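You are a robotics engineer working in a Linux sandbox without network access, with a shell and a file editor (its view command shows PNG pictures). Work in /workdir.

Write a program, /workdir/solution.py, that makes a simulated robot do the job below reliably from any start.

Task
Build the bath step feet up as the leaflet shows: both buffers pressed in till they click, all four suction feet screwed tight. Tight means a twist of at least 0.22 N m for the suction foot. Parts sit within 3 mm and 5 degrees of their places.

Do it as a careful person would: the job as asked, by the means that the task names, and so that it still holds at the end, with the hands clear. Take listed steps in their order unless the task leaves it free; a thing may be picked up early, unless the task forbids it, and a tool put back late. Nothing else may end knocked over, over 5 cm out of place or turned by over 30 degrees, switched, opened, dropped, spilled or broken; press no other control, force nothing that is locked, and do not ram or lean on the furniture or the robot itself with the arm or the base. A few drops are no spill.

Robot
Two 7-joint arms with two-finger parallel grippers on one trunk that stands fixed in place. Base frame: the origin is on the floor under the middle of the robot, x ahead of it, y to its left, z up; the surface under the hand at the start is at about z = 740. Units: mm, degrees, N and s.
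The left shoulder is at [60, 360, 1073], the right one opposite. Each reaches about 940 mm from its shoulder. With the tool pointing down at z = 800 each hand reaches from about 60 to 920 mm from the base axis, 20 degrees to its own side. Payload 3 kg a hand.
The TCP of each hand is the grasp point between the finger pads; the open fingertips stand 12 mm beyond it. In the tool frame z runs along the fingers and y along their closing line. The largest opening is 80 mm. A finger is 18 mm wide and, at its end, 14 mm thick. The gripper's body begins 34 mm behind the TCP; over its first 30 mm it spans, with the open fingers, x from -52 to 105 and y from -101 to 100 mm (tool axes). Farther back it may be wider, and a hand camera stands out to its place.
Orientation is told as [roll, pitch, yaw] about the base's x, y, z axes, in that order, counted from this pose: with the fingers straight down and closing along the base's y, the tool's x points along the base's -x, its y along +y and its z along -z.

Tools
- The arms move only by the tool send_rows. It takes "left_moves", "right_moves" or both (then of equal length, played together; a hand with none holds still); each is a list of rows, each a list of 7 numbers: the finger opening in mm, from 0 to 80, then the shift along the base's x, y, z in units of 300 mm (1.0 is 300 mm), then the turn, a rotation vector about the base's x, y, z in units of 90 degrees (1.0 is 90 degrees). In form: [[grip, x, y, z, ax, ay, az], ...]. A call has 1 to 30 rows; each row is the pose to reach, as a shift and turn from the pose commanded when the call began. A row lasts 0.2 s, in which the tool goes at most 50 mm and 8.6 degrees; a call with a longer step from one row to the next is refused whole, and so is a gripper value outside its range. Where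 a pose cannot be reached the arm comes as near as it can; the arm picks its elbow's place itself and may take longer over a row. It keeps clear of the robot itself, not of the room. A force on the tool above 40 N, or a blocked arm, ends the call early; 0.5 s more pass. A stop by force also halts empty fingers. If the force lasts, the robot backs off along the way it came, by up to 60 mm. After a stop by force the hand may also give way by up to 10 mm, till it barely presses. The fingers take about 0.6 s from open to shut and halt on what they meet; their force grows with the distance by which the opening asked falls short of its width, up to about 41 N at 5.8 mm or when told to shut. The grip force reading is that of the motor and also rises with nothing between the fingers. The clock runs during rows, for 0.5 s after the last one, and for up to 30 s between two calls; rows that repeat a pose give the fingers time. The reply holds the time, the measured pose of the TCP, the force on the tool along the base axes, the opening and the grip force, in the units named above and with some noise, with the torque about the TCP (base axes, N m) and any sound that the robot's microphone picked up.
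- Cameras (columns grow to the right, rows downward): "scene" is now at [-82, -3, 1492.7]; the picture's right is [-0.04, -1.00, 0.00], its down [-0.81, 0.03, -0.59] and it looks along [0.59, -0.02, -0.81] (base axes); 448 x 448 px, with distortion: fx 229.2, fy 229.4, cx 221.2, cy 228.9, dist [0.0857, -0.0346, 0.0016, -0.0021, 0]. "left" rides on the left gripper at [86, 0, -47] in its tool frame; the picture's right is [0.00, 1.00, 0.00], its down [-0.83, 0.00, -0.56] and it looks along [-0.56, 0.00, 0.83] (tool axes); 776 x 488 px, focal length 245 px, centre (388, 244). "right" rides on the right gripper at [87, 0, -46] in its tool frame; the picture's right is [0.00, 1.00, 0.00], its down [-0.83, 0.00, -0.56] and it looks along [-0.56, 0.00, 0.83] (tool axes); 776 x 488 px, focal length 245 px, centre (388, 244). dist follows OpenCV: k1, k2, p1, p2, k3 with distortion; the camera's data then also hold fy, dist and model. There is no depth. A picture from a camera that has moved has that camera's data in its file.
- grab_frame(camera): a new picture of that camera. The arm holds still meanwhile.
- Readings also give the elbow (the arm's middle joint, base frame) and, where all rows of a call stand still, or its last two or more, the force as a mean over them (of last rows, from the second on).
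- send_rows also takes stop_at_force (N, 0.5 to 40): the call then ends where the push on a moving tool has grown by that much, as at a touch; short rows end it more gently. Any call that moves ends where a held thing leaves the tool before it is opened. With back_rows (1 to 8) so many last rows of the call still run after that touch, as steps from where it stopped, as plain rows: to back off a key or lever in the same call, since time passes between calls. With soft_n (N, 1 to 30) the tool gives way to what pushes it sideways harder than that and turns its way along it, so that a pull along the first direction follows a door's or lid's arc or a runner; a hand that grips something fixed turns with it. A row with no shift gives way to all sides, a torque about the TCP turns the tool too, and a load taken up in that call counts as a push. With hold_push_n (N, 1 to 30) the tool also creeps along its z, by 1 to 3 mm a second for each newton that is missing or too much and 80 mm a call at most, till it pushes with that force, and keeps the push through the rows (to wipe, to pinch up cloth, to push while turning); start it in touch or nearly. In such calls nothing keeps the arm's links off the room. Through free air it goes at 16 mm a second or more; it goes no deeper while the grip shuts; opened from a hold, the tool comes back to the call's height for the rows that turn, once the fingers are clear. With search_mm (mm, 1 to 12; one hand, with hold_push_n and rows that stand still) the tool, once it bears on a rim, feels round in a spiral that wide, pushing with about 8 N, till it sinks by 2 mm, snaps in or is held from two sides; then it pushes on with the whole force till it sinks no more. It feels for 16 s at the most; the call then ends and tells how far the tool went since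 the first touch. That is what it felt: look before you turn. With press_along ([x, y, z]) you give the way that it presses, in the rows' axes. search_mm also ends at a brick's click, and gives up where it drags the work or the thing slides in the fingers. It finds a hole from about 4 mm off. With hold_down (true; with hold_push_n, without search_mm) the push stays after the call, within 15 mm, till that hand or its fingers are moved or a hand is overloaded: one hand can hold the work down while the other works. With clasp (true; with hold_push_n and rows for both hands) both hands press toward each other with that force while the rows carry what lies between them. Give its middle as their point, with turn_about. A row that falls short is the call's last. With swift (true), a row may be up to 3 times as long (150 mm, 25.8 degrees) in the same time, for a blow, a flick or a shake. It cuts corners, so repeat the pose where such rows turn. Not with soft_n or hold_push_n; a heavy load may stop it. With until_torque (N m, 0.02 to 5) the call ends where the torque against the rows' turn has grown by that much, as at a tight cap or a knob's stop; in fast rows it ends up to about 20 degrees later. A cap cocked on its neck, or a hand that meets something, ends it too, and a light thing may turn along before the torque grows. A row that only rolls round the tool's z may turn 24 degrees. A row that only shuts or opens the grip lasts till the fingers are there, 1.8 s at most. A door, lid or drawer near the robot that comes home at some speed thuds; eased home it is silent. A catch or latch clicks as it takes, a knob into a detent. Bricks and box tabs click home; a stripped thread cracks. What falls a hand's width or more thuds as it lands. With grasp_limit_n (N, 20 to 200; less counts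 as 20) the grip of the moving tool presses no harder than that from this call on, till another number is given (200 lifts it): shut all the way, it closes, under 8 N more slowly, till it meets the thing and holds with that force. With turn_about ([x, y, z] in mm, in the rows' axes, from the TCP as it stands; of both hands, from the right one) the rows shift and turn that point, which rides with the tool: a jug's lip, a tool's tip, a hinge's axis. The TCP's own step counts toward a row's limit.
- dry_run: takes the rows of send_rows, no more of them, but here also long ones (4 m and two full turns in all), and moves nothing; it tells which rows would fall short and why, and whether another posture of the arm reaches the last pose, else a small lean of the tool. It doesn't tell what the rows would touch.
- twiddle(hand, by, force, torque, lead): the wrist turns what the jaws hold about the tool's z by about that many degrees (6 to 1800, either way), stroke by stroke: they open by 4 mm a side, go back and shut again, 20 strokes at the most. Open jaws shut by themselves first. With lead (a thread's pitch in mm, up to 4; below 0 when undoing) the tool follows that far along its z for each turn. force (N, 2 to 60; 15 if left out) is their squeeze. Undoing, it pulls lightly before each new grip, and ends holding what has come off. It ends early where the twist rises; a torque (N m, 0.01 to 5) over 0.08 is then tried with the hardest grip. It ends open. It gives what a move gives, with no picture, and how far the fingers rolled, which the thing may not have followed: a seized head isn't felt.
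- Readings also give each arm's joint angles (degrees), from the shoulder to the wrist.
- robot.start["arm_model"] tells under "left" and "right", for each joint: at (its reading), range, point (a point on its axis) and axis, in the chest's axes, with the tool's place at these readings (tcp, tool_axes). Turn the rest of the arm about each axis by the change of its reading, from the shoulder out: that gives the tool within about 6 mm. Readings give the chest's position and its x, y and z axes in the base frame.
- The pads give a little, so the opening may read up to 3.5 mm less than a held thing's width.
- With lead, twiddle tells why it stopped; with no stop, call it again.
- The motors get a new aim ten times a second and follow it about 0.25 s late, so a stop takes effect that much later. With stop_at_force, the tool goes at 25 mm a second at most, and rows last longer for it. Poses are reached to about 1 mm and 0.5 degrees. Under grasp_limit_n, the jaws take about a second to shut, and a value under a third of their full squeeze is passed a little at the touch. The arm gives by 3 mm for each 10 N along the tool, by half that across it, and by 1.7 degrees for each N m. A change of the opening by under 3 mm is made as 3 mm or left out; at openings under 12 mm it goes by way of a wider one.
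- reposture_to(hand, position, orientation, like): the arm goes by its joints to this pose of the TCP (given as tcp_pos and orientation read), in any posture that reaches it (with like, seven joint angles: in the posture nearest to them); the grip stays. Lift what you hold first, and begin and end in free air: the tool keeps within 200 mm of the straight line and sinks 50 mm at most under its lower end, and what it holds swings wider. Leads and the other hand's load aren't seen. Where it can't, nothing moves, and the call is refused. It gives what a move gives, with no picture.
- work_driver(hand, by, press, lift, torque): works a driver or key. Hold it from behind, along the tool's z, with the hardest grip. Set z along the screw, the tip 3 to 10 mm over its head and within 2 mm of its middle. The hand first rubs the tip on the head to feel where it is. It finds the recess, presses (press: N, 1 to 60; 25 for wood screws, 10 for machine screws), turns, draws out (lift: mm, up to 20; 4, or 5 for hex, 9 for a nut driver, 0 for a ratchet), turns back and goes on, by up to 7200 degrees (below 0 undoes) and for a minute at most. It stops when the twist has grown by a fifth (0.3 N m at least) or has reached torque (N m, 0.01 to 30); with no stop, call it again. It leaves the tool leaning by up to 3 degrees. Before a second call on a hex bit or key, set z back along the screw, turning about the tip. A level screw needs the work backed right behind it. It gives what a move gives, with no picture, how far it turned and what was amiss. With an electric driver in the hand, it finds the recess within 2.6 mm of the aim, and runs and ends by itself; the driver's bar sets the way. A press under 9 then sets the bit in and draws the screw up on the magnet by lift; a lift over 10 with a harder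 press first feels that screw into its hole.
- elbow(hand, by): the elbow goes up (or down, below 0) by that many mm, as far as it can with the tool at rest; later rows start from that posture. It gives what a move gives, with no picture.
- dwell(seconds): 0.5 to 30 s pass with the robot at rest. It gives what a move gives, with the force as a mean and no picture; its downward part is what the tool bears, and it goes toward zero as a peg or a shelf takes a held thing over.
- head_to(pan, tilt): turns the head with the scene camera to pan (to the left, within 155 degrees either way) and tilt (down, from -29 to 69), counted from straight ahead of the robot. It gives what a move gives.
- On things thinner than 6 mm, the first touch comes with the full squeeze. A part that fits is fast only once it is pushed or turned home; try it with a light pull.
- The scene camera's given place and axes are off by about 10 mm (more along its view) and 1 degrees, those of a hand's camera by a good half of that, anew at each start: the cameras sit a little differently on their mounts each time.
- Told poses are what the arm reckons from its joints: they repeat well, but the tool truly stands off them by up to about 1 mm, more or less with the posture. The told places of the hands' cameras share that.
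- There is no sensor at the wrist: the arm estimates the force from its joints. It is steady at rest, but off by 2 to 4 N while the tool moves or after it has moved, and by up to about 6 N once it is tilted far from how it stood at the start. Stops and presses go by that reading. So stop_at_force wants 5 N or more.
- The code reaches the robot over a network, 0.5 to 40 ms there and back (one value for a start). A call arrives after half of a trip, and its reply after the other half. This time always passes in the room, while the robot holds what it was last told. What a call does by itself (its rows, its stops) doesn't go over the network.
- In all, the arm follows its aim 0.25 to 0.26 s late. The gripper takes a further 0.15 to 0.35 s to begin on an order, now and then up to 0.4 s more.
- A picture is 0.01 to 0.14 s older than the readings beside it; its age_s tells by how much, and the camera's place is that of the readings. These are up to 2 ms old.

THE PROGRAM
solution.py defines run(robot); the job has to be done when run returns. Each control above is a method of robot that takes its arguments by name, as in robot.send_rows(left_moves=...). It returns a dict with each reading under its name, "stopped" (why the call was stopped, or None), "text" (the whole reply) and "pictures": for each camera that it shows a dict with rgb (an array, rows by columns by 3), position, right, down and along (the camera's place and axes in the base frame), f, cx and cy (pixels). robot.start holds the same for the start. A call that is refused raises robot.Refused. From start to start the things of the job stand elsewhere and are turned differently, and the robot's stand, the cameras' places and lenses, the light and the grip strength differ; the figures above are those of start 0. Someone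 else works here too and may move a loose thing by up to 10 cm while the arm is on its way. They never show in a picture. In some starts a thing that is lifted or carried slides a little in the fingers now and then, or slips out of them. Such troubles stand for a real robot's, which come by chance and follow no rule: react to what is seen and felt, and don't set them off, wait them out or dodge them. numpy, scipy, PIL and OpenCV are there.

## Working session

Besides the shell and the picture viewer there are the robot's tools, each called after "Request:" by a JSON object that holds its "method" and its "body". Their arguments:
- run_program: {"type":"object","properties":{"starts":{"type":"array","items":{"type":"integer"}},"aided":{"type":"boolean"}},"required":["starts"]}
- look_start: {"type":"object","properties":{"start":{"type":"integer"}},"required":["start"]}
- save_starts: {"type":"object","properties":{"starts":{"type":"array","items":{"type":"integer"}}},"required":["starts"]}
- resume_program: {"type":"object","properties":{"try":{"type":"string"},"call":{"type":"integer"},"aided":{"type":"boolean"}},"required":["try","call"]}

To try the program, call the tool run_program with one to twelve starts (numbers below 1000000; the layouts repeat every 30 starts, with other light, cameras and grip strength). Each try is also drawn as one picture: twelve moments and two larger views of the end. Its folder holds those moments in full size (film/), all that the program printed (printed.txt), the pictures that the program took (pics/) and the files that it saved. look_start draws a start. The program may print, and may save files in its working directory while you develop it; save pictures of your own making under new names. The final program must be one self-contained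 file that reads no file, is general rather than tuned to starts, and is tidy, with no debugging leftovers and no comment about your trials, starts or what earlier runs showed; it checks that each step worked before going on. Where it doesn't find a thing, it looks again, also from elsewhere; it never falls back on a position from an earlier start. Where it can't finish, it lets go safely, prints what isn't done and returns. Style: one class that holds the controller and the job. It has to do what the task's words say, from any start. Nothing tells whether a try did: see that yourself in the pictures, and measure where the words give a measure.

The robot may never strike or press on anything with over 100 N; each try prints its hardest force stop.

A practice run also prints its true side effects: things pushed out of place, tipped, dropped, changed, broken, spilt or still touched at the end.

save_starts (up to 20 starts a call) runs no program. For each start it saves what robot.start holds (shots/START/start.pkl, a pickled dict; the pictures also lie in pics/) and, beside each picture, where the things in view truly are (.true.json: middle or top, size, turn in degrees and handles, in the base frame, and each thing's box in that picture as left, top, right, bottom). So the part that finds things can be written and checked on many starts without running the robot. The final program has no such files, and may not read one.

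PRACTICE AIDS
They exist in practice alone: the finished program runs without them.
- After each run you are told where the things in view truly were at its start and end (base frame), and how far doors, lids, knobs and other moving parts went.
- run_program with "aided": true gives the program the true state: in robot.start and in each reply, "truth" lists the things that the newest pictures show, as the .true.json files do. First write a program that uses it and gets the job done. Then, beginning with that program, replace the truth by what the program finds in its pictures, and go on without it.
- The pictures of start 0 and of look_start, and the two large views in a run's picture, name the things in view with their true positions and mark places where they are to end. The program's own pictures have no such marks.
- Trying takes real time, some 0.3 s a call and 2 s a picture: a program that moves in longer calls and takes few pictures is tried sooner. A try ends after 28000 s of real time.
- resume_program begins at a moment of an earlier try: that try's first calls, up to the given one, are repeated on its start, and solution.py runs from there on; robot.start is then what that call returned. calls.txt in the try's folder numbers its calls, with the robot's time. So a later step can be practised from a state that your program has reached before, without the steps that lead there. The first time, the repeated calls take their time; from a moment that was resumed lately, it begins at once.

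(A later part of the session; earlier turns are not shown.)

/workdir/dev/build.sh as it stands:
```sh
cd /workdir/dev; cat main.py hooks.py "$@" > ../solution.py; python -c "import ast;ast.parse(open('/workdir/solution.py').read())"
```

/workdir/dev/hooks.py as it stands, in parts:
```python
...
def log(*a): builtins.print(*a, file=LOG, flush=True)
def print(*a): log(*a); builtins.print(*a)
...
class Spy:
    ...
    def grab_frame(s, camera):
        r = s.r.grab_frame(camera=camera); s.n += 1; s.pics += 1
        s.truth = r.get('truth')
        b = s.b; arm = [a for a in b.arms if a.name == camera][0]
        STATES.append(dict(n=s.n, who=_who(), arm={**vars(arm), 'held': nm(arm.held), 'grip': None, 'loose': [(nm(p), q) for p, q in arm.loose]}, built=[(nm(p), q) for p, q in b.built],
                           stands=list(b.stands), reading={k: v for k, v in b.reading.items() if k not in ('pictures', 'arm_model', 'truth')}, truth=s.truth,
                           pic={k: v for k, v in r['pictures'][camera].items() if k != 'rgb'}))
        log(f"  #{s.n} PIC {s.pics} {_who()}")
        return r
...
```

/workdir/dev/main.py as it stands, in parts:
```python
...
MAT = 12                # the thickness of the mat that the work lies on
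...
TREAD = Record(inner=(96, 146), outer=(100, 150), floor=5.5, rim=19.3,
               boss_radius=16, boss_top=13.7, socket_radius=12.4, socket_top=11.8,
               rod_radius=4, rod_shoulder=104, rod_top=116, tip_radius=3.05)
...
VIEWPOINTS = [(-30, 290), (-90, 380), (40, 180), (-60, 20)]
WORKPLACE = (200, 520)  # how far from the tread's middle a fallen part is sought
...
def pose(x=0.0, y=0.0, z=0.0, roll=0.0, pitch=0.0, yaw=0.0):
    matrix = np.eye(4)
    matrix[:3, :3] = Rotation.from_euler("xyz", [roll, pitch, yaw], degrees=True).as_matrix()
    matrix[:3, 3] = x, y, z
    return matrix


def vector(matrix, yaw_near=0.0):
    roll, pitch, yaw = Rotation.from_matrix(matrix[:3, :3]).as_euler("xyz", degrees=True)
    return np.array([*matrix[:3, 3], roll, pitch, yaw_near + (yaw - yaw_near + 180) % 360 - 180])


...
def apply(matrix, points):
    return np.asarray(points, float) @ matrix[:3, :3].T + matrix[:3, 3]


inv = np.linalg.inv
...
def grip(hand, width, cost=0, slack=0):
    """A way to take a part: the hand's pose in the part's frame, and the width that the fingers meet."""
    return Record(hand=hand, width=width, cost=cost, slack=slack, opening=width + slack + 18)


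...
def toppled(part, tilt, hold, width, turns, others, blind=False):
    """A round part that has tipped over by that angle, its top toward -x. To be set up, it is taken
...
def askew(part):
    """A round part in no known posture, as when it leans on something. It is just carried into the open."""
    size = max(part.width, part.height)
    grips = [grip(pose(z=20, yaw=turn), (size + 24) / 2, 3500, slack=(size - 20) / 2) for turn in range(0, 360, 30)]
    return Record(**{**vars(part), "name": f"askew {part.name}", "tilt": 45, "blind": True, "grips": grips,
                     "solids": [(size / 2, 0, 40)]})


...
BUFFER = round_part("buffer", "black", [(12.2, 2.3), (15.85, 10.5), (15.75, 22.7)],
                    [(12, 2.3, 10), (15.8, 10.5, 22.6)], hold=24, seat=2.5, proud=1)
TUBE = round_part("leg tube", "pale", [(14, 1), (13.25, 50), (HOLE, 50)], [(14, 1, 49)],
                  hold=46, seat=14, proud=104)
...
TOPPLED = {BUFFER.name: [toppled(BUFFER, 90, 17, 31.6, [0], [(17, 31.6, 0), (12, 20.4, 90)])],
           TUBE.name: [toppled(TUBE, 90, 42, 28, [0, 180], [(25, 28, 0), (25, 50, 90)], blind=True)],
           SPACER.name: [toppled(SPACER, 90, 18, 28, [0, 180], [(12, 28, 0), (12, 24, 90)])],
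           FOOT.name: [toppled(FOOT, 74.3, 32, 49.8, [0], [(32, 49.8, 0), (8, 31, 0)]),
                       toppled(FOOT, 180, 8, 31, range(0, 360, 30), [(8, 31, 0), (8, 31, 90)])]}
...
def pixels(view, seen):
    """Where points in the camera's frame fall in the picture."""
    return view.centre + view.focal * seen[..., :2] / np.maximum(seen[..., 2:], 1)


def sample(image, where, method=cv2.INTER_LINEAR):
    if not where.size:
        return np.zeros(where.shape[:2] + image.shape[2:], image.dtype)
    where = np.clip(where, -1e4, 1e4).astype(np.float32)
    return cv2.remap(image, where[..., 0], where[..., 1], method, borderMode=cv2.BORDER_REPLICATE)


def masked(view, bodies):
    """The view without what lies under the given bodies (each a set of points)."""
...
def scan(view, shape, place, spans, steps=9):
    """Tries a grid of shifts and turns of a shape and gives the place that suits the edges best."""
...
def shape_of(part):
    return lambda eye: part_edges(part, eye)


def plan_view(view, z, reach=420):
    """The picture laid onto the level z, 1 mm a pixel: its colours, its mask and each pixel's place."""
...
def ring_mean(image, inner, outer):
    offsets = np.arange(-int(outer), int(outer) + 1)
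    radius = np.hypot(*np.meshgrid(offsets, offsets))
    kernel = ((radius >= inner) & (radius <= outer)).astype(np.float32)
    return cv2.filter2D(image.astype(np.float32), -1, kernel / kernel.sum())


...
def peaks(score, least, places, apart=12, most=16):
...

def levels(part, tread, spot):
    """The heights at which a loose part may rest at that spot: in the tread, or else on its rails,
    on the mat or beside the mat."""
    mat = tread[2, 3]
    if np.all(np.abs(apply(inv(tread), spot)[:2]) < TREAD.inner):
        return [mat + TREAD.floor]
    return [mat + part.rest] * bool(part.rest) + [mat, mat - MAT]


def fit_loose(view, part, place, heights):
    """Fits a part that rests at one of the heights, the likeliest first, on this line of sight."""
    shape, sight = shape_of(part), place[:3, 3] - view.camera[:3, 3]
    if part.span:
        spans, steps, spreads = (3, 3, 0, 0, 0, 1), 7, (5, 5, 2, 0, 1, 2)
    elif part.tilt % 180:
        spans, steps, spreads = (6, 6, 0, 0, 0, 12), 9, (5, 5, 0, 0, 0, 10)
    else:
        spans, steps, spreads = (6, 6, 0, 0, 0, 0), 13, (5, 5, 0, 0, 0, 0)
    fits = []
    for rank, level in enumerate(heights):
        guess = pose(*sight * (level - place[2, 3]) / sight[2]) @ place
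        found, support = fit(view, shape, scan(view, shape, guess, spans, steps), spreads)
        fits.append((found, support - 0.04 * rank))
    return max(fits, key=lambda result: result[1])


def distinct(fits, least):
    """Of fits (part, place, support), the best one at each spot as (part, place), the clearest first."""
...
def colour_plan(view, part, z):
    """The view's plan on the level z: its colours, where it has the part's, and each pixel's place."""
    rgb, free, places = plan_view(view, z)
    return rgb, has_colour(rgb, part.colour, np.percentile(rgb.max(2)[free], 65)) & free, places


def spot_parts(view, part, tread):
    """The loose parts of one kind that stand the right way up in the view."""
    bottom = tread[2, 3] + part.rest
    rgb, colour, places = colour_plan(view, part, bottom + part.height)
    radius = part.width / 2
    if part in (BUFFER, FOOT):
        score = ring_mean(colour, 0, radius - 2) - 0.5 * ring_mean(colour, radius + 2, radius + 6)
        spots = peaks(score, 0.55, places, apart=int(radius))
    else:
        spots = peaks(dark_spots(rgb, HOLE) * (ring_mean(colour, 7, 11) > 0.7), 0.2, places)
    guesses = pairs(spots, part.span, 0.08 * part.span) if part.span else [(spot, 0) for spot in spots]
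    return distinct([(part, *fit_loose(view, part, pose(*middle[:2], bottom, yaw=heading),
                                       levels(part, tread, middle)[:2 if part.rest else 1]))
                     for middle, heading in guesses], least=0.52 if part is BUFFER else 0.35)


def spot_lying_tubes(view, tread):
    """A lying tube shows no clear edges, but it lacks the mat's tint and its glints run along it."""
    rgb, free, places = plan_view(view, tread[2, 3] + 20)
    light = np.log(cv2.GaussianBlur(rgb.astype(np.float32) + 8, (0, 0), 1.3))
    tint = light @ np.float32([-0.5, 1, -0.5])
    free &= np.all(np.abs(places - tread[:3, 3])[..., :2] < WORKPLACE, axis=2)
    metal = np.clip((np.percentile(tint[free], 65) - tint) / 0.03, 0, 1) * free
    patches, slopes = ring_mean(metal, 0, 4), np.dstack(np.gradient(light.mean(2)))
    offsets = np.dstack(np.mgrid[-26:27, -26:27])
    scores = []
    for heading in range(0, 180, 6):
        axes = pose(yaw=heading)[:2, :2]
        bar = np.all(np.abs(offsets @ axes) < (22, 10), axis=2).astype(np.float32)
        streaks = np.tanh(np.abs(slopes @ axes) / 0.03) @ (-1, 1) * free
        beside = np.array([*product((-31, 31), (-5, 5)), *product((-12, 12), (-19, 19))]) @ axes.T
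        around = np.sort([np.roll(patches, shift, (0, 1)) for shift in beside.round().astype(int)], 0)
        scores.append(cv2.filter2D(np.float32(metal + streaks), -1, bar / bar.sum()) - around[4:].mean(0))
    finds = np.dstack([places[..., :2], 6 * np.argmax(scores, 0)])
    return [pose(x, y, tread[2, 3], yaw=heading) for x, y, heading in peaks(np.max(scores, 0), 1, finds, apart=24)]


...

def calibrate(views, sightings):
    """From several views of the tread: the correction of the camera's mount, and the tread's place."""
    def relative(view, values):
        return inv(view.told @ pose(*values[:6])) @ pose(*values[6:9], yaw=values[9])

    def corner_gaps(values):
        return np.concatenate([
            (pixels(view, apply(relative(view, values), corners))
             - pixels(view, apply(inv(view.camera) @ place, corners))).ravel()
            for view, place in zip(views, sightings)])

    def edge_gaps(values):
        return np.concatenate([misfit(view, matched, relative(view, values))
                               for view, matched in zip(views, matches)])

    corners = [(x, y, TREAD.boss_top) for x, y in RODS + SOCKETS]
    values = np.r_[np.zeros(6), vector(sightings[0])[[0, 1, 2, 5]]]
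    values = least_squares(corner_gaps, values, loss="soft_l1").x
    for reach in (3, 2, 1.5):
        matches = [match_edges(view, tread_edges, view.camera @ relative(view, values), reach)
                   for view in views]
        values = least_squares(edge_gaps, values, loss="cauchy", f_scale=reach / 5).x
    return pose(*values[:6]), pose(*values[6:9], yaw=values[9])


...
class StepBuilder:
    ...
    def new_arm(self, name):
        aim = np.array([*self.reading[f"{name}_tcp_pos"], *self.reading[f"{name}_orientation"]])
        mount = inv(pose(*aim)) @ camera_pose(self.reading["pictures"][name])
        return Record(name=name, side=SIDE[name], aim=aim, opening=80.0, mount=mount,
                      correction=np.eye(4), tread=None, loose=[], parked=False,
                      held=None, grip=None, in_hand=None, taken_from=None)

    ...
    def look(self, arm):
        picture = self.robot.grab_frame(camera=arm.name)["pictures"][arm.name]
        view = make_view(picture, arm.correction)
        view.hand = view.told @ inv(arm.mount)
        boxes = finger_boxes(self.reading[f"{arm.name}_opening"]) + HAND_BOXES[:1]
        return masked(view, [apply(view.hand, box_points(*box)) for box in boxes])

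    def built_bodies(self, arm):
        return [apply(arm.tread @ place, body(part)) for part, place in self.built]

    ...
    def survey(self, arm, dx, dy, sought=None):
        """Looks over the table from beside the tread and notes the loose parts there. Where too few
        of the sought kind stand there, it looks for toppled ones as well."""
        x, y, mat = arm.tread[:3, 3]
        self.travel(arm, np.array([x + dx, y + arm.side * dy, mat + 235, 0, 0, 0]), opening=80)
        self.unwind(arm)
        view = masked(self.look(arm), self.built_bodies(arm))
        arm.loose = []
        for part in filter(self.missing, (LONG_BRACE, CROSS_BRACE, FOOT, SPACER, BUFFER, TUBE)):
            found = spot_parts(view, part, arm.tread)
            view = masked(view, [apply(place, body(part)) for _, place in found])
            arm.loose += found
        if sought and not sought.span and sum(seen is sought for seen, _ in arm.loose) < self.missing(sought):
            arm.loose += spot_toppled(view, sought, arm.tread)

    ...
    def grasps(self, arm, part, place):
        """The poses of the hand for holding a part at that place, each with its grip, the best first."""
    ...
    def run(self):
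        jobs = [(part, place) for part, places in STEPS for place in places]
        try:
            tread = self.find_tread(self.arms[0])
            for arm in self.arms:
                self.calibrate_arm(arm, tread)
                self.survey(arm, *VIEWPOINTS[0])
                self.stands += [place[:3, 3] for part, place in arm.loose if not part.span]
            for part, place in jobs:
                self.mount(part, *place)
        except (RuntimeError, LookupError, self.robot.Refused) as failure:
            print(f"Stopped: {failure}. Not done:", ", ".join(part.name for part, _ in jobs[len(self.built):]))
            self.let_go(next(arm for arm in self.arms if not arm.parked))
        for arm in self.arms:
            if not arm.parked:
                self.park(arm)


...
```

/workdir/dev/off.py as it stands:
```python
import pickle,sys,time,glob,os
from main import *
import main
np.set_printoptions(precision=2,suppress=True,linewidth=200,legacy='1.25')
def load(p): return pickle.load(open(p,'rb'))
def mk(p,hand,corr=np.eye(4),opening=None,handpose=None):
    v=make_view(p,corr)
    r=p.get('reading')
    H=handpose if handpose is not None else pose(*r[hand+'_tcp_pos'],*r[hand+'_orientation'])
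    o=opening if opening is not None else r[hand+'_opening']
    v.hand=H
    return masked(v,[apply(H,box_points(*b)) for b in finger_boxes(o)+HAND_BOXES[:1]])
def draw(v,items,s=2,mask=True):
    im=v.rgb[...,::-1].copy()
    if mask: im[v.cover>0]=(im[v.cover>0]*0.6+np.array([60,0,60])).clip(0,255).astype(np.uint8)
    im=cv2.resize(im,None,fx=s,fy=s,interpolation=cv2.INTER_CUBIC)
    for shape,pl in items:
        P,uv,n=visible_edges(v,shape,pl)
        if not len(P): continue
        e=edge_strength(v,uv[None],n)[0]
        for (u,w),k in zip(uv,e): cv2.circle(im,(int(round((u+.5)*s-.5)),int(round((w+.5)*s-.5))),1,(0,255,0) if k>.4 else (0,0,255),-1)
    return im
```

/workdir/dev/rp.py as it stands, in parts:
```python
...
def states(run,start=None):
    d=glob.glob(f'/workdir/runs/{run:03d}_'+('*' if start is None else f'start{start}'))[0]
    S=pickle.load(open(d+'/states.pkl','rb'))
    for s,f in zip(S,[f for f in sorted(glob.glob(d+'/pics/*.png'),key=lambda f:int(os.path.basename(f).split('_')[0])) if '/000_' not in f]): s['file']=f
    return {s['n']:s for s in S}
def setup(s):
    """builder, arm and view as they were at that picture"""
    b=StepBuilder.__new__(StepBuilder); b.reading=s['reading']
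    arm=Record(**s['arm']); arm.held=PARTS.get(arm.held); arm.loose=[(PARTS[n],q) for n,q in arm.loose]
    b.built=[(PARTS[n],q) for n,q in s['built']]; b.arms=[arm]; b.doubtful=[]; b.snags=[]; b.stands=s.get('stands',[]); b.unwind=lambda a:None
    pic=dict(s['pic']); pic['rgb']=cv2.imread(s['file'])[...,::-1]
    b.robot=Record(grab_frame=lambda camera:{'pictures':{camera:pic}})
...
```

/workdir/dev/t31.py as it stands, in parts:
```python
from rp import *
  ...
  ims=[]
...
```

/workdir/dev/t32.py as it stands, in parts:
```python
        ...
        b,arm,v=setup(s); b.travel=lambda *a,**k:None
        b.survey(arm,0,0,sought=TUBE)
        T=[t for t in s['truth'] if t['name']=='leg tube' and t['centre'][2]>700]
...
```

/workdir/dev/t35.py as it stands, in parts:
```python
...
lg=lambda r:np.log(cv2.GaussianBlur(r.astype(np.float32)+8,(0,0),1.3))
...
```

```bash
cd /workdir/dev; cat > t37.py <<'E'
from t35 import *
def detect3(d,ct=0.15,wa=0.15,wm=0.3,st=0.03,hw=13,op=9,cl=3):
    free,places=d['free'],d['places']
    light=lg(d['rgb']); gap=light-lg(d['then']); gap-=np.median(gap[free],0)
    changed=np.float32(np.clip(np.abs(gap).max(2)/ct,0,1))
    if op: changed=cv2.morphologyEx(cv2.dilate(changed,np.ones((cl,cl),np.uint8)),cv2.MORPH_OPEN,np.ones((op,op),np.uint8))
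    tint=light@np.float32([-0.5,1,-0.5])
    metal=np.clip((np.percentile(tint[free],65)-tint)/0.03,0,1)*free*changed
    patches=ring_mean(metal,0,4); slopes=np.dstack(np.gradient(light.mean(2)))
    offsets=np.dstack(np.mgrid[-26:27,-26:27]); scores=[]
    for heading in range(0,180,6):
        axes=pose(yaw=heading)[:2,:2]
        bar=np.all(np.abs(offsets@axes)<(22,hw),axis=2).astype(np.float32)
        streaks=np.tanh(np.abs(slopes@axes.astype(np.float32))/st)@np.float32((-1,1))*patches
        beside=np.array([*product((-31,31),(-5,5)),*product((-12,12),(-19,19))])@axes.T
        around=np.sort([np.roll(patches,shift,(0,1)) for shift in beside.round().astype(int)],0)
        scores.append(cv2.filter2D(np.float32(wm*metal+streaks),-1,bar/bar.sum())-wa*around[4:].mean(0))
    m=np.max(scores,0); finds=np.dstack([places[...,:2],6*np.argmax(scores,0),m])
    tops=(m>=cv2.dilate(m,np.ones((49,49),np.uint8)))&(m>0.2)
    return sorted(finds[tops].tolist(),key=lambda f:-f[3])
def ev3(**k):
    R={}; false=[]
    for d in D:
        F=detect3(d,**k); used=set(); vp='top' if d['tag'][0]=='6' and int(d['tag'].split('.')[1])%2==0 else 'side'
        eye=np.array([414,-25 if vp=='top' else 245])
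        for kind,c,t in d['T']:
            dist=[np.hypot(f[0]-c[0],f[1]-c[1]) for f in F]
            hit=[i for i,x in enumerate(dist) if x<30]
            used|=set(hit)
            if kind.startswith('up'): continue
            if hit:
                f=F[hit[0]]; e=np.array([f[0]-c[0],f[1]-c[1]]); r=c[:2]-eye; n=np.linalg.norm(r); r=r/n
                R.setdefault(kind+' '+vp,[]).append((f[3],e@r,abs(e[0]*r[1]-e[1]*r[0]),e@r/n*260))
            else: R.setdefault(kind+' '+vp,[]).append((0,np.nan,np.nan,np.nan))
        false+=[(round(f[3],2),d['tag'],int(f[0]),int(f[1])) for i,f in enumerate(F) if i not in used and f[0]<745]
    print(k)
    for kind,r in sorted(R.items()):
        r=np.array(r)
        if 'hi' not in kind: print('  ',kind,len(r),np.percentile(r[:,0],[0,10,25,50,75]),'away',np.nanpercentile(r[:,1],[10,50,90]),'side',np.nanpercentile(r[:,2],[50,90]),'dz',np.nanmedian(r[:,3]).round(1))
    print('   false',sorted(false)[::-1][:14],flush=True)
if __name__=='__main__':
    for k in eval(sys.argv[1]): ev3(**k)
E
(python t37.py "[dict(),dict(op=13,ct=0.2)]" > /tmp/a.txt 2>&1 &  python t37.py "[dict(op=15,cl=3),dict(op=13,wa=0.25,wm=0.5)]" > /tmp/b.txt 2>&1; wait); cat /tmp/a.txt /tmp/b.txt
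```

```text
{}
   lean_out side 4 [0.36 0.36 0.36 0.47 0.59] away [2.11 3.17 5.09] side [4.18 8.28] dz 5.5
   lean_out top 4 [0.   0.12 0.29 0.39 0.41] away [-20.43 -19.38 -13.61] side [21.08 26.12] dz -32.3
   lie_in side 14 [0.47 0.48 0.7  0.83 0.85] away [ 7.13  8.65 13.  ] side [1.08 5.26] dz 9.0
   lie_in top 14 [0.75 0.77 0.81 0.82 0.87] away [-0.17  2.2   4.84] side [1.36 3.11] dz 3.8
   lie_out side 44 [0.65 0.72 0.74 0.83 0.88] away [-1.39  0.9   2.31] side [1.2  3.17] dz 2.3
   lie_out top 17 [0.41 0.43 0.45 0.64 0.73] away [-1.27  1.41  4.27] side [0.82 4.74] dz 1.7
   false [(0.55, '62.6', 552, 93), (0.49, '46.8', 646, -127), (0.48, '46.6', 646, -131), (0.46, '15.4', 647, -126), (0.45, '67.4', 596, 57), (0.44, '48.4', 645, -124), (0.43, '38.6', 595, -132), (0.42, '62.9', 522, 346), (0.41, '47.6', 624, 551), (0.41, '42.4', 648, -117), (0.41, '40.4', 596, -124), (0.41, '17.4', 646, -131), (0.4, '67.4', 644, -142), (0.4, '65.9', 474, 37)]
{'op': 13, 'ct': 0.2}
   lean_out side 4 [0.36 0.36 0.37 0.47 0.57] away [1.41 2.81 4.45] side [3.61 8.15] dz 5.0
   lean_out top 4 [0.   0.   0.   0.17 0.35] away [-19.64 -19.12 -18.59] side [20.42 20.64] dz -31.9
   lie_in side 14 [0.44 0.46 0.67 0.77 0.81] away [ 7.05  8.25 12.43] side [1.87 6.5 ] dz 8.3
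   lie_in top 14 [0.   0.66 0.68 0.79 0.81] away [-0.97  0.49  3.9 ] side [1.34 3.81] dz 1.2
   lie_out side 44 [0.63 0.7  0.72 0.77 0.82] away [-1.47  0.74  2.34] side [1.21 2.96] dz 2.0
   lie_out top 17 [0.3  0.37 0.39 0.45 0.59] away [-1.48 -0.18  4.27] side [0.98 4.35] dz -0.2
   false [(0.51, '62.6', 552, 93), (0.42, '62.8', 552, 94), (0.41, '62.9', 522, 347), (0.41, '46.8', 646, -126), (0.41, '46.6', 646, -131), (0.36, '15.4', 647, -124), (0.35, '48.4', 645, -131), (0.34, '65.7', 475, 38), (0.34, '62.8', 523, 157), (0.32, '40.6', 646, -124), (0.31, '62.8', 517, 333), (0.3, '48.6', 643, -119), (0.3, '47.6', 624, 551), (0.29, '62.8', 606, 211)]
{'op': 15, 'cl': 3}
   lean_out side 4 [0.36 0.36 0.37 0.47 0.59] away [2.11 3.17 5.09] side [4.18 8.28] dz 5.5
   lean_out top 4 [0.   0.   0.   0.18 0.37] away [-19.73 -19.58 -19.42] side [20.62 20.98] dz -32.6
   lie_in side 14 [0.46 0.46 0.69 0.83 0.84] away [ 7.17  8.96 13.  ] side [1.64 4.17] dz 9.5
   lie_in top 14 [0.66 0.74 0.76 0.81 0.87] away [-0.9   0.68  4.34] side [1.75 3.87] dz 1.3
   lie_out side 44 [0.65 0.72 0.74 0.8  0.85] away [-1.34  0.73  2.3 ] side [1.21 2.96] dz 1.5
   lie_out top 17 [0.37 0.41 0.44 0.49 0.65] away [-1.48  0.01  4.27] side [1.05 4.74] dz 0.0
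   false [(0.54, '62.6', 552, 93), (0.49, '46.6', 646, -131), (0.48, '46.8', 646, -126), (0.45, '62.8', 552, 94), (0.44, '15.4', 647, -124), (0.42, '62.9', 522, 346), (0.4, '48.4', 645, -131), (0.39, '65.9', 474, 36), (0.39, '65.7', 474, 37), (0.37, '48.6', 643, -118), (0.36, '49.8', 481, 113), (0.36, '49.6', 645, -123), (0.35, '47.6', 624, 551), (0.34, '62.8', 523, 157)]
{'op': 13, 'wa': 0.25, 'wm': 0.5}
   lean_out side 4 [0.49 0.5  0.5  0.59 0.69] away [2.11 4.46 9.11] side [ 3.94 10.87] dz 7.9
   lean_out top 4 [0.   0.   0.   0.23 0.47] away [-20.97 -20.54 -20.11] side [18.31 19.35] dz -34.2
   lie_in side 14 [0.53 0.54 0.79 0.93 0.95] away [ 7.17  8.25 10.75] side [2.16 8.12] dz 8.3
   lie_in top 14 [0.76 0.84 0.88 0.9  0.96] away [-0.55  0.88  4.23] side [1.7  4.47] dz 1.4
   lie_out side 44 [0.76 0.85 0.88 0.96 1.01] away [-1.47  0.68  2.29] side [1.21 3.  ] dz 2.0
   lie_out top 17 [0.46 0.51 0.55 0.62 0.81] away [-2.06  0.01  4.45] side [1.05 4.74] dz 0.0
   false [(0.68, '62.6', 552, 93), (0.58, '46.8', 645, -126), (0.58, '46.6', 645, -130), (0.56, '62.8', 552, 94), (0.55, '48.4', 644, -131), (0.55, '15.4', 646, -123), (0.5, '62.9', 522, 346), (0.49, '65.9', 475, 36), (0.49, '65.7', 475, 37), (0.49, '47.6', 624, 551), (0.48, '48.6', 643, -119), (0.48, '40.6', 646, -124), (0.47, '49.6', 645, -124), (0.46, '62.8', 522, 158)]
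```

```bash
cd /workdir/dev; sed -i "s/def detect3(d,ct=0.15/def detect3(d,src='light',ct=0.15/; s/    offsets=np.dstack(np.mgrid\[-26:27,-26:27\]); scores=\[\]/    s2=np.dstack(np.gradient(gap.mean(2)))\n    if src=='gap': slopes=s2\n    if src=='min': slopes=np.where((np.linalg.norm(s2,axis=2)<np.linalg.norm(slopes,axis=2))[...,None],s2,slopes)\n&/" t37.py
(python t37.py "[dict(src='min',op=0),dict(src='min',op=13)]" > /tmp/a.txt 2>&1 &  python t37.py "[dict(src='gap',op=0),dict(src='gap',op=13)]" > /tmp/b.txt 2>&1; wait); cat /tmp/a.txt /tmp/b.txt
```

```text
{'src': 'min', 'op': 0}
   lean_out side 4 [0.35 0.35 0.36 0.44 0.54] away [1.41 2.11 4.76] side [3.73 9.3 ] dz 3.1
   lean_out top 4 [0.   0.   0.   0.12 0.25] away [-20.31 -20.31 -20.31] side [21.46 21.46] dz -33.8
   lie_in side 14 [0.   0.42 0.48 0.7  0.74] away [-25.32   8.94  13.  ] side [3.17 8.25] dz 9.1
   lie_in top 14 [0.   0.64 0.66 0.7  0.73] away [-0.56  0.    3.89] side [1.85 4.98] dz 0.0
   lie_out side 44 [0.53 0.62 0.64 0.7  0.76] away [-2.18  0.75  2.34] side [1.21 3.5 ] dz 2.0
   lie_out top 17 [0.34 0.38 0.38 0.53 0.65] away [-2.06  1.09  4.18] side [1.16 4.74] dz 1.1
   false [(0.39, '67.4', 643, -140), (0.38, '67.4', 643, -15), (0.37, '62.9', 522, 347), (0.36, '19.4', 646, -139), (0.36, '17.4', 645, -137), (0.35, '48.4', 643, -118), (0.34, '40.6', 646, -120), (0.33, '67.4', 643, -56), (0.32, '42.4', 647, -116), (0.31, '67.8', 594, -164), (0.31, '62.8', 521, 159), (0.31, '47.6', 624, 551), (0.31, '46.8', 645, -131), (0.31, '19.2', 645, -161)]
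{'src': 'min', 'op': 13}
   lean_out side 4 [0.36 0.36 0.37 0.46 0.57] away [1.99 2.82 4.64] side [5.56 9.4 ] dz 4.4
   lean_out top 4 [0.   0.   0.   0.13 0.26] away [-21.78 -20.88 -19.99] side [20.08 20.14] dz -34.8
   lie_in side 14 [0.   0.45 0.51 0.74 0.81] away [ 7.13  9.15 11.69] side [1.47 5.33] dz 9.8
   lie_in top 14 [0.   0.67 0.72 0.75 0.83] away [-0.48  0.88  4.18] side [1.85 4.8 ] dz 1.4
   lie_out side 44 [0.58 0.68 0.7  0.74 0.78] away [-1.36  0.75  2.31] side [1.46 3.5 ] dz 2.0
   lie_out top 17 [0.34 0.4  0.41 0.47 0.64] away [-2.06  0.3   3.89] side [1.16 4.74] dz 0.4
   false [(0.4, '48.4', 645, -132), (0.37, '62.9', 522, 347), (0.34, '47.6', 624, 551), (0.34, '40.6', 646, -124), (0.34, '15.4', 646, -123), (0.33, '47.6', 648, -135), (0.33, '46.8', 645, -130), (0.33, '17.4', 645, -127), (0.31, '62.6', 552, 93), (0.31, '19.4', 647, -139), (0.3, '62.8', 521, 159), (0.3, '62.8', 517, 334), (0.3, '47.6', 589, 591), (0.3, '46.6', 642, -129)]
{'src': 'gap', 'op': 0}
   lean_out side 4 [0.22 0.23 0.26 0.27 0.3 ] away [-0.66  4.02 15.32] side [ 7.64 11.99] dz 7.2
   lean_out top 4 [0.   0.09 0.22 0.31 0.32] away [-20.43 -19.38 -13.61] side [21.08 26.12] dz -32.3
   lie_in side 14 [0.   0.39 0.44 0.63 0.7 ] away [-24.97 -13.64  12.64] side [ 7.9  13.68] dz -15.0
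   lie_in top 14 [0.   0.54 0.57 0.67 0.72] away [-9.37 -0.46  3.89] side [2.24 9.42] dz -0.7
   lie_out side 44 [0.   0.42 0.43 0.53 0.62] away [-1.94  0.8   2.37] side [1.19 3.53] dz 2.2
   lie_out top 17 [0.3  0.36 0.39 0.41 0.63] away [-2.25  0.81  5.07] side [2.05 4.29] dz 1.0
   false [(0.44, '67.4', 644, -140), (0.42, '67.4', 644, -15), (0.42, '42.6', 646, -116), (0.42, '19.4', 646, -138), (0.42, '17.4', 645, -137), (0.41, '40.6', 646, -120), (0.4, '48.4', 643, -118), (0.4, '42.4', 646, -116), (0.36, '15.4', 646, -124), (0.35, '67.8', 594, -164), (0.35, '62.8', 541, 171), (0.35, '62.6', 551, 93), (0.34, '66.5', 644, -153), (0.33, '62.8', 672, 244)]
{'src': 'gap', 'op': 13}
   lean_out side 4 [0.23 0.24 0.26 0.28 0.31] away [-0.66  4.23 14.96] side [ 7.74 11.78] dz 7.6
   lean_out top 4 [0.   0.1  0.24 0.33 0.34] away [-20.51 -19.77 -13.68] side [20.54 26.02] dz -32.9
   lie_in side 14 [0.   0.43 0.49 0.67 0.7 ] away [-24.97   9.99  12.92] side [ 1.64 12.46] dz 11.5
   lie_in top 14 [0.   0.58 0.6  0.7  0.82] away [-0.87  0.88  4.01] side [1.8  4.68] dz 1.4
   lie_out side 44 [0.   0.43 0.47 0.58 0.67] away [-1.75  0.65  2.36] side [1.2 3.7] dz 1.6
   lie_out top 17 [0.29 0.35 0.37 0.44 0.63] away [-2.25 -0.09  4.96] side [2.05 4.84] dz -0.1
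   false [(0.42, '48.4', 645, -131), (0.42, '42.6', 647, -116), (0.42, '40.6', 646, -124), (0.41, '47.6', 648, -135), (0.39, '42.4', 647, -124), (0.38, '19.4', 647, -134), (0.38, '17.4', 646, -129), (0.38, '15.4', 646, -123), (0.37, '62.6', 552, 93), (0.37, '47.6', 623, 551), (0.35, '62.8', 541, 171), (0.35, '46.8', 645, -131), (0.33, '62.8', 672, 244), (0.33, '46.6', 642, -129)]
```

```bash
cd /workdir/dev; python - <<'E'
s=open('main.py').read()
def rep(a,b):
    global s
    assert s.count(a)==1,(s.count(a),a); s=s.replace(a,b)
i=s.index('def spot_lying_tubes'); j=s.index('def calibrate(')
s=s[:i]+'''def log_light(rgb):
    return np.log(cv2.GaussianBlur(rgb.astype(np.float32) + 8, (0, 0), 1.3))


def changes(view, first, tread, height):
    """Compares two views from one viewpoint on the level that high over the mat. Gives the light there,
    its change, how sure it is (0 to 1) that something new lies there, and each pixel's place."""
    rgb, free, places = plan_view(view, tread[2, 3] + height)
    free &= np.all(np.abs(places - tread[:3, 3])[..., :2] < WORKPLACE, axis=2)
    light = log_light(rgb)
    change = light - log_light(sample(first.rgb, pixels(first, apply(inv(first.camera), places))))
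    change -= np.median(change[free], 0)
    new = cv2.dilate(np.minimum(np.abs(change).max(2) / 0.15, 1), np.ones((3, 3), np.uint8))
    new = cv2.morphologyEx(new, cv2.MORPH_OPEN, np.ones((13, 13), np.uint8))
    return Record(light=light, change=change, new=new * free, free=free, places=places)


def spot_lying_tubes(view, first, tread):
    """A lying tube shows no clear edges, but it lacks the mat's tint and its glints run along it."""
    plan = changes(view, first, tread, 22)
    tint = plan.light @ np.float32([-0.5, 1, -0.5])
    metal = plan.new * np.clip((np.percentile(tint[plan.free], 65) - tint) / 0.03, 0, 1)
    seen, changed = (np.dstack(np.gradient(image.mean(2))) for image in (plan.light, plan.change))
    slopes = np.where(np.sum(seen ** 2 - changed ** 2, 2, keepdims=True) < 0, seen, changed)
    patches, offsets = ring_mean(metal, 0, 4), np.dstack(np.mgrid[-26:27, -26:27])
    scores = []
    for heading in range(0, 180, 6):
        axes = pose(yaw=heading)[:2, :2]
        bar = np.all(np.abs(offsets @ axes) < (22, 13), axis=2).astype(np.float32)
        streaks = np.tanh(np.abs(slopes @ axes) / 0.03) @ (-1, 1) * patches
        beside = np.array([*product((-31, 31), (-5, 5)), *product((-12, 12), (-19, 19))]) @ axes.T
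        around = np.sort([np.roll(patches, shift, (0, 1)) for shift in beside.round().astype(int)], 0)
        scores.append(cv2.filter2D(np.float32(0.3 * metal + streaks), -1, bar / bar.sum()) - 0.15 * around[4:].mean(0))
    found = []
    for *spot, heading in peaks(np.max(scores, 0), 0.42, np.dstack([plan.places, 6 * np.argmax(scores, 0)]), 24):
        level, sight = levels(TUBE, tread, spot)[0], spot - view.camera[:3, 3]
        found.append(pose(*(spot + sight * (level - tread[2, 3]) / sight[2])[:2], level, yaw=heading))
    return found


def spot_toppled(view, first, part, tread):
    """The round parts of one kind that have fallen over, sought among new patches of their colour."""
    if part is TUBE:
        return list(product(TOPPLED[part.name], spot_lying_tubes(view, first, tread)))
    _, colour, places = colour_plan(view, part, tread[2, 3] + 16)
    colour &= np.all(np.abs(places - tread[:3, 3])[..., :2] < WORKPLACE, axis=2)
    patches = ring_mean(colour, 0, 12) - 0.5 * ring_mean(colour, 22, 26) + 0.1 * ring_mean(colour, 0, 30)
    found = []
    for spot in peaks(patches, 0.93 if part is BUFFER else 0.55, places, apart=30, most=4):
        heights, fits = levels(part, tread, spot), []
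        for fallen, level in product(TOPPLED[part.name], heights):
            for heading in range(0, 360, 24) if fallen.tilt % 180 else [0]:
                guess = scan(view, shape_of(fallen), pose(*spot[:2], level, yaw=heading), (12, 12, 0, 0, 0, 0), 13)
                place, support = fit_loose(view, fallen, guess, [level])
                fits.append((fallen, place, support - 0.12 * (level != heights[0])))
        found += distinct(fits, least=0.42)[:1] or [(askew(part), pose(*spot[:2], heights[0]))] * (part is not BUFFER)
    return found


'''+s[j:]
i=s.index('def levels('); j=s.index('def fit_loose(')
s=s[:i]+'''def levels(part, tread, spot):
    """The heights at which a loose part may rest at that spot, the likeliest first: in the tread,
    on its rails or on the mat, and then on the tread's rim or beside the mat."""
    outside = np.max(np.abs(apply(inv(tread), spot)[:2]) - TREAD.inner)
    heights = [TREAD.floor] if outside < 0 else [part.rest] * bool(part.rest) + [0]
    heights += [TREAD.rim] if abs(outside) < 30 else [-MAT] * bool(outside > 0)
    return [tread[2, 3] + height for height in heights]


'''+s[j:]
rep('''    return distinct([(part, *fit_loose(view, part, pose(*middle[:2], bottom, yaw=heading),
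                                       levels(part, tread, middle)[:2 if part.rest else 1]))
                     for middle, heading in guesses], least=0.52 if part is BUFFER else 0.35)
''','''    fits = [(part, *fit_loose(view, part, pose(*middle[:2], bottom, yaw=heading),
                              [level for level in levels(part, tread, middle) if level >= tread[2, 3]]))
            for middle, heading in guesses]
    return distinct(fits, least=0.52 if part is BUFFER else 0.35)
''')
rep("correction=np.eye(4), tread=None, loose=[], parked=False,","correction=np.eye(4), tread=None, first_views={}, loose=[], parked=False,")
rep('''        view = masked(self.look(arm), self.built_bodies(arm))
        arm.loose = []
''','''        view = masked(self.look(arm), self.built_bodies(arm))
        first = arm.first_views.setdefault((dx, dy), view)
        arm.loose = []
''')
rep("spot_toppled(view, sought, arm.tread)","spot_toppled(view, first, sought, arm.tread)")
rep('''                self.survey(arm, *VIEWPOINTS[0])
                self.stands''','''                for viewpoint in reversed(VIEWPOINTS):
                    self.survey(arm, *viewpoint)
                self.stands''')
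open('main.py','w').write(s)
h=open('hooks.py').read()
h=h.replace("'grip': None,","'grip': None, 'first_views': {},")
open('hooks.py','w').write(h)
t=open('t32.py').read()
t=t.replace("b.survey(arm,0,0,sought=TUBE)","arm.first_views={(0,0):setup(L[k%2])[2]}; b.survey(arm,0,0,sought=TUBE)")
open('t32.py','w').write(t)
E
python t32.py; cat t30.py; cat x3.py
```

```text
60 8 up_in(485,30,782)=>leg d1 c224 | up_out(512,139,777)=>leg d1 c23 | lie_in(572,77,771)=>top d6 c9015 | lie_in(539,58,774)=>MISS
60 9 up_in(485,30,782)=>leg d1 c251 | up_out(512,139,777)=>leg d1 c23 | lie_in(572,77,771)=>MISS | lie_in(539,58,774)=>top d3 c9491
61 8 up_out(480,160,777)=>leg d1 c14 | up_out_hi(602,103,797)=>leg d20 c347 | up_out(526,174,777)=>leg d1 c4
61 9 up_out(480,160,777)=>MISS | up_out_hi(602,103,797)=>leg d1 c184 | up_out(526,174,777)=>leg d1 c4
62 8 lie_out(453,192,766)=>top d1 c1014 | lean_out(538,121,777)=>MISS | up_in(581,69,782)=>leg d1 c164
62 9 lie_out(453,192,766)=>top d2 c1013 | lean_out(538,121,777)=>top d2 c1118 | up_in(581,69,782)=>leg d1 c189
63 8 lean_in_hi(488,92,796)=>leg d6 c5493 | up_in(536,77,782)=>leg d1 c203 | up_out(550,160,777)=>leg d1 c4 | up_out(491,247,777)=>MISS | FALSE leg(676,305)
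63 9 lean_in_hi(488,92,796)=>MISS | up_in(536,77,782)=>leg d1 c189 | up_out(550,160,777)=>leg d0 c5 | up_out(491,247,777)=>MISS
64 8 lie_out(484,151,766)=>top d1 c12106 | lie_in(565,49,771)=>top d4 c1027 | up_out(550,159,777)=>leg d1 c18 | up_out(517,135,777)=>leg d2 c189
64 9 lie_out(484,151,766)=>top d2 c12230 | lie_in(565,49,771)=>top d5 c1027 | up_out(550,159,777)=>leg d1 c17 | up_out(517,135,777)=>leg d1 c174
65 8 lie_in(505,26,775)=>top d3 c8442 | lie_out(534,137,766)=>MISS | up_out(550,161,777)=>leg d1 c0 | lie_in(580,34,774)=>top d2 c3225
65 9 lie_in(505,26,775)=>top d6 c3224 | lie_out(534,137,766)=>top d1 c3775 | up_out(550,161,777)=>leg d1 c107 | lie_in(580,34,774)=>top d2 c3521
66 8 up_out(479,162,777)=>leg d1 c9 | lie_out(531,140,766)=>top d4 c7020 | lean_out(474,119,778)=>MISS | up_out(571,123,777)=>leg d2 c23
66 9 up_out(479,162,777)=>leg d1 c9 | lie_out(531,140,766)=>top d3 c7063 | lean_out(474,119,778)=>MISS | up_out(571,123,777)=>leg d2 c23
67 8 up_out(482,137,777)=>leg d2 c35 | up_out(516,181,777)=>leg d2 c5 | lie_out(590,152,766)=>top d4 c8589 | lie_in(547,27,771)=>top d2 c3212
67 9 up_out(482,137,777)=>MISS | up_out(516,181,777)=>leg d1 c34 | lie_out(590,152,766)=>top d6 c8612 | lie_in(547,27,771)=>top d0 c8646 | FALSE top(539,59)
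68 8 lie_in(559,59,771)=>top d7 c1027 | lie_out(514,156,766)=>top d3 c3376 | up_out(565,125,777)=>leg d2 c105 | up_out(554,218,777)=>leg d3 c0 | FALSE leg(671,305)
68 9 lie_in(559,59,771)=>top d3 c1027 | lie_out(514,156,766)=>top d2 c3372 | up_out(565,125,777)=>leg d1 c99 | up_out(554,218,777)=>leg d0 c0
69 8 lie_out(597,149,766)=>MISS | up_out(486,129,777)=>leg d1 c62 | lie_out(495,198,766)=>MISS | up_in(580,70,782)=>leg d1 c197
69 9 lie_out(597,149,766)=>top d9 c8738 | up_out(486,129,777)=>leg d2 c70 | lie_out(495,198,766)=>top d4 c3040 | up_in(580,70,782)=>leg d3 c158
from rp import *
import main
# buffer supports in first surveys; toppled detection
rec=[]; d0=main.distinct
def spy(f,least): rec.append(sorted([round(x[2],2) for x in f if x[0] is BUFFER])[::-1][:3]); return d0(f,least)
main.distinct=spy; out=[]
for d in sorted(glob.glob('/workdir/runs/02[02]_*')):
    run,st=int(d.split('/')[-1][:3]),int(d.split('start')[1])
    for n,s in states(run,st).items():
        if s['who'].startswith('survey') and s['arm']['name']=='right' and n<20 and abs(s['arm']['aim'][0]-530)<5:
            b,arm,v=setup(s); b.travel=lambda *a,**k:None; rec.clear(); b.survey(arm,0,0); out+=[r for r in rec if r]; break
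print(out); main.distinct=d0
for run,st,kind in ((22,39,BUFFER),(22,43,BUFFER),(22,45,BUFFER),(22,44,FOOT),(22,38,SPACER),(22,38,FOOT),(22,41,SPACER),(22,41,FOOT),(22,42,FOOT),(22,47,FOOT)):
    seen=set()
    for n,s in states(run,st).items():
        if not s['who'].startswith('survey'): continue
        b,arm,v=setup(s); b.travel=lambda *a,**k:None
        T=[(t['centre'][:2],t['tilt']) for t in s['truth'] if t['name']==kind.name and 20<t['tilt']<170]
        key=(tuple(np.round(arm.aim[:2],-1)),str(T))
        if next(p for p,_ in STEPS if b.missing(p)) is not kind or key in seen or (n<38) or (kind is not BUFFER and not T and st!=44): continue
        seen.add(key); t=time.time(); b.survey(arm,0,0,sought=kind)
        print(st,n,arm.name[0],arm.aim[:2].round(),T,f'{time.time()-t:.0f}s',[(p.name[:9],*vector(q)[[0,1,2,5]].round()) for p,q in arm.loose if p.name.endswith(kind.name) and (p.tilt or kind is BUFFER)])

def job(b):
    k = which(b); rng = np.random.default_rng(k + 100)
    todo = {0: [], 1: [TUBE, FOOT], 2: [BUFFER, SPACER], 3: [TUBE, SPACER, FOOT]}[k % 4]
    todo = [p.name for p in todo]
    inner = StepBuilder.put_on
    def put_on(s, arm, seat):
        part = arm.held
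        if part.name not in todo: return inner(s, arm, seat)
        todo.remove(part.name)
        obstacles = s.obstacles(arm, leave_out=pose(*arm.taken_from) @ arm.in_hand)
        lean = 42 if part is TUBE else 62; up = rng.uniform(25, 55)
        plans = []
        for yaw in range(-150, 151, 15):
            hand = np.r_[raised(arm.taken_from, up)[:3], 0, lean, yaw]
            plans.append(Record(hand=hand, cost=s.awkwardness(arm, hand, part.width, obstacles) + rng.uniform(0, 200)))
        hand = s.first_in_reach(arm, sorted(plans, key=lambda p: p.cost)).hand
        s.travel(arm, hand); arm.held = None; s.move(arm, opening=70); s.rise(arm)
        raise RuntimeError(f"INJECTED {part.name} {hand.round()}")
    StepBuilder.put_on = put_on
    _wrap('set_up', lambda s, r, arm: (arm.taken_from.round(), '->', arm.aim.round()))
    _wrap('find', lambda s, r, part: (nm(r[1]), vector(r[2]).round(), [(t['name'], t['centre'], t['tilt']) for t in s.robot.truth or [] if t['tilt'] > 8]))
    b.run()
```

```bash
cd /workdir/dev; cat > t38.py <<'E'
from rp import *
from t32 import kind
L0=TOPPLED[TUBE.name][0]
V={'now':L0,'along':toppled(TUBE,90,42,28,[0,180],[(25,28,0),(12,28,0),(38,28,0),(25,50,90)],blind=True)}
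V['askew']=Record(**{**vars(L0),'grips':askew(TUBE).grips})
sk=[grip(pose(x,0,18,yaw=t+h),28,3200,slack=8) for t in (-25,25) for h in (0,180) for x in (-10,0,10)]
V['skew']=Record(**{**vars(L0),'grips':sk})
na=[grip(pose(x,0,18,yaw=h),28,3200,slack=-7) for h in (0,180) for x in (-13,0,13)]
V['narrow']=Record(**{**vars(L0),'grips':na})
for st in range(60,70):
    L=[s for s in states(23,st).values() if s['who'].startswith('survey')]
    for k in (8,9):
        b,arm,v=setup(L[k]); b.travel=lambda *a,**k:None
        arm.first_views={(0,0):setup(L[k%2])[2]}; b.survey(arm,0,0,sought=TUBE)
        F=[q for p,q in arm.loose if p is L0]; arm.loose=[(p,q) for p,q in arm.loose if not p.name.endswith('tube')]
        for q in F:
            print(st,k,vector(q)[[0,1,2,5]].round(),{n:int(b.grasps(arm,p,q)[0].cost) for n,p in V.items()})
E
python t38.py
```

```text
60 8 [571.  71. 757. 162.] {'now': 9014, 'along': 8904, 'askew': 9274, 'skew': 8886, 'narrow': 8939}
60 9 [542.  56. 757. 162.] {'now': 7341, 'along': 7341, 'askew': 3821, 'skew': 3459, 'narrow': 9569}
62 8 [452. 191. 752. 138.] {'now': 1013, 'along': 1013, 'askew': 3503, 'skew': 3205, 'narrow': 3212}
62 9 [455. 193. 752. 138.] {'now': 1012, 'along': 1012, 'askew': 3503, 'skew': 3205, 'narrow': 3212}
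62 9 [538. 119. 752.  96.] {'now': 1100, 'along': 1100, 'askew': 3972, 'skew': 3851, 'narrow': 3482}
64 8 [561.  49. 758.  90.] {'now': 1027, 'along': 1027, 'askew': 3791, 'skew': 9485, 'narrow': 13903}
64 8 [484. 152. 752.  90.] {'now': 3073, 'along': 3027, 'askew': 3518, 'skew': 3219, 'narrow': 3227}
64 9 [484. 149. 752.  90.] {'now': 3118, 'along': 3027, 'askew': 3518, 'skew': 3219, 'narrow': 3227}
64 9 [562.  46. 758.  90.] {'now': 1027, 'along': 1027, 'askew': 3688, 'skew': 9535, 'narrow': 3655}
65 8 [580.  32. 757.   0.] {'now': 3207, 'along': 3088, 'askew': 3620, 'skew': 3296, 'narrow': 3288}
65 8 [502.  25. 757. 150.] {'now': 8441, 'along': 3216, 'askew': 9027, 'skew': 8825, 'narrow': 3416}
65 9 [581.  32. 757. 168.] {'now': 3520, 'along': 3517, 'askew': 3666, 'skew': 3292, 'narrow': 3717}
65 9 [535. 137. 752. 156.] {'now': 3486, 'along': 3486, 'askew': 3624, 'skew': 8668, 'narrow': 9703}
65 9 [508.  21. 757. 144.] {'now': 3221, 'along': 3166, 'askew': 3737, 'skew': 8539, 'narrow': 3366}
66 8 [528. 138. 752. 144.] {'now': 1149, 'along': 1149, 'askew': 3528, 'skew': 3356, 'narrow': 9145}
66 9 [530. 137. 752. 144.] {'now': 1179, 'along': 1179, 'askew': 3530, 'skew': 3347, 'narrow': 9282}
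67 8 [546.  29. 757.   6.] {'now': 3211, 'along': 3119, 'askew': 3655, 'skew': 3456, 'narrow': 3319}
67 8 [586. 154. 752.  84.] {'now': 7212, 'along': 7212, 'askew': 3789, 'skew': 3446, 'narrow': 3548}
67 9 [584. 151. 752.  84.] {'now': 7366, 'along': 3301, 'askew': 3824, 'skew': 3417, 'narrow': 3452}
67 9 [547.  27. 757.   6.] {'now': 3212, 'along': 3116, 'askew': 3655, 'skew': 3420, 'narrow': 3316}
67 9 [539.  59. 757.   6.] {'now': 7346, 'along': 7346, 'askew': 3938, 'skew': 3657, 'narrow': 8766}
68 8 [552.  60. 758.  90.] {'now': 1027, 'along': 1027, 'askew': 9133, 'skew': 9414, 'narrow': 14939}
68 8 [511. 157. 753.  90.] {'now': 3027, 'along': 3027, 'askew': 3519, 'skew': 3219, 'narrow': 3227}
68 9 [513. 154. 753.  90.] {'now': 3027, 'along': 3027, 'askew': 3527, 'skew': 3219, 'narrow': 3227}
68 9 [560.  56. 758.  90.] {'now': 1027, 'along': 1027, 'askew': 4196, 'skew': 9519, 'narrow': 14507}
69 9 [588. 150. 752.  72.] {'now': 7465, 'along': 3221, 'askew': 8856, 'skew': 3679, 'narrow': 3401}
69 9 [491. 200. 752.  48.] {'now': 1159, 'along': 1159, 'askew': 3506, 'skew': 3206, 'narrow': 3214}
```

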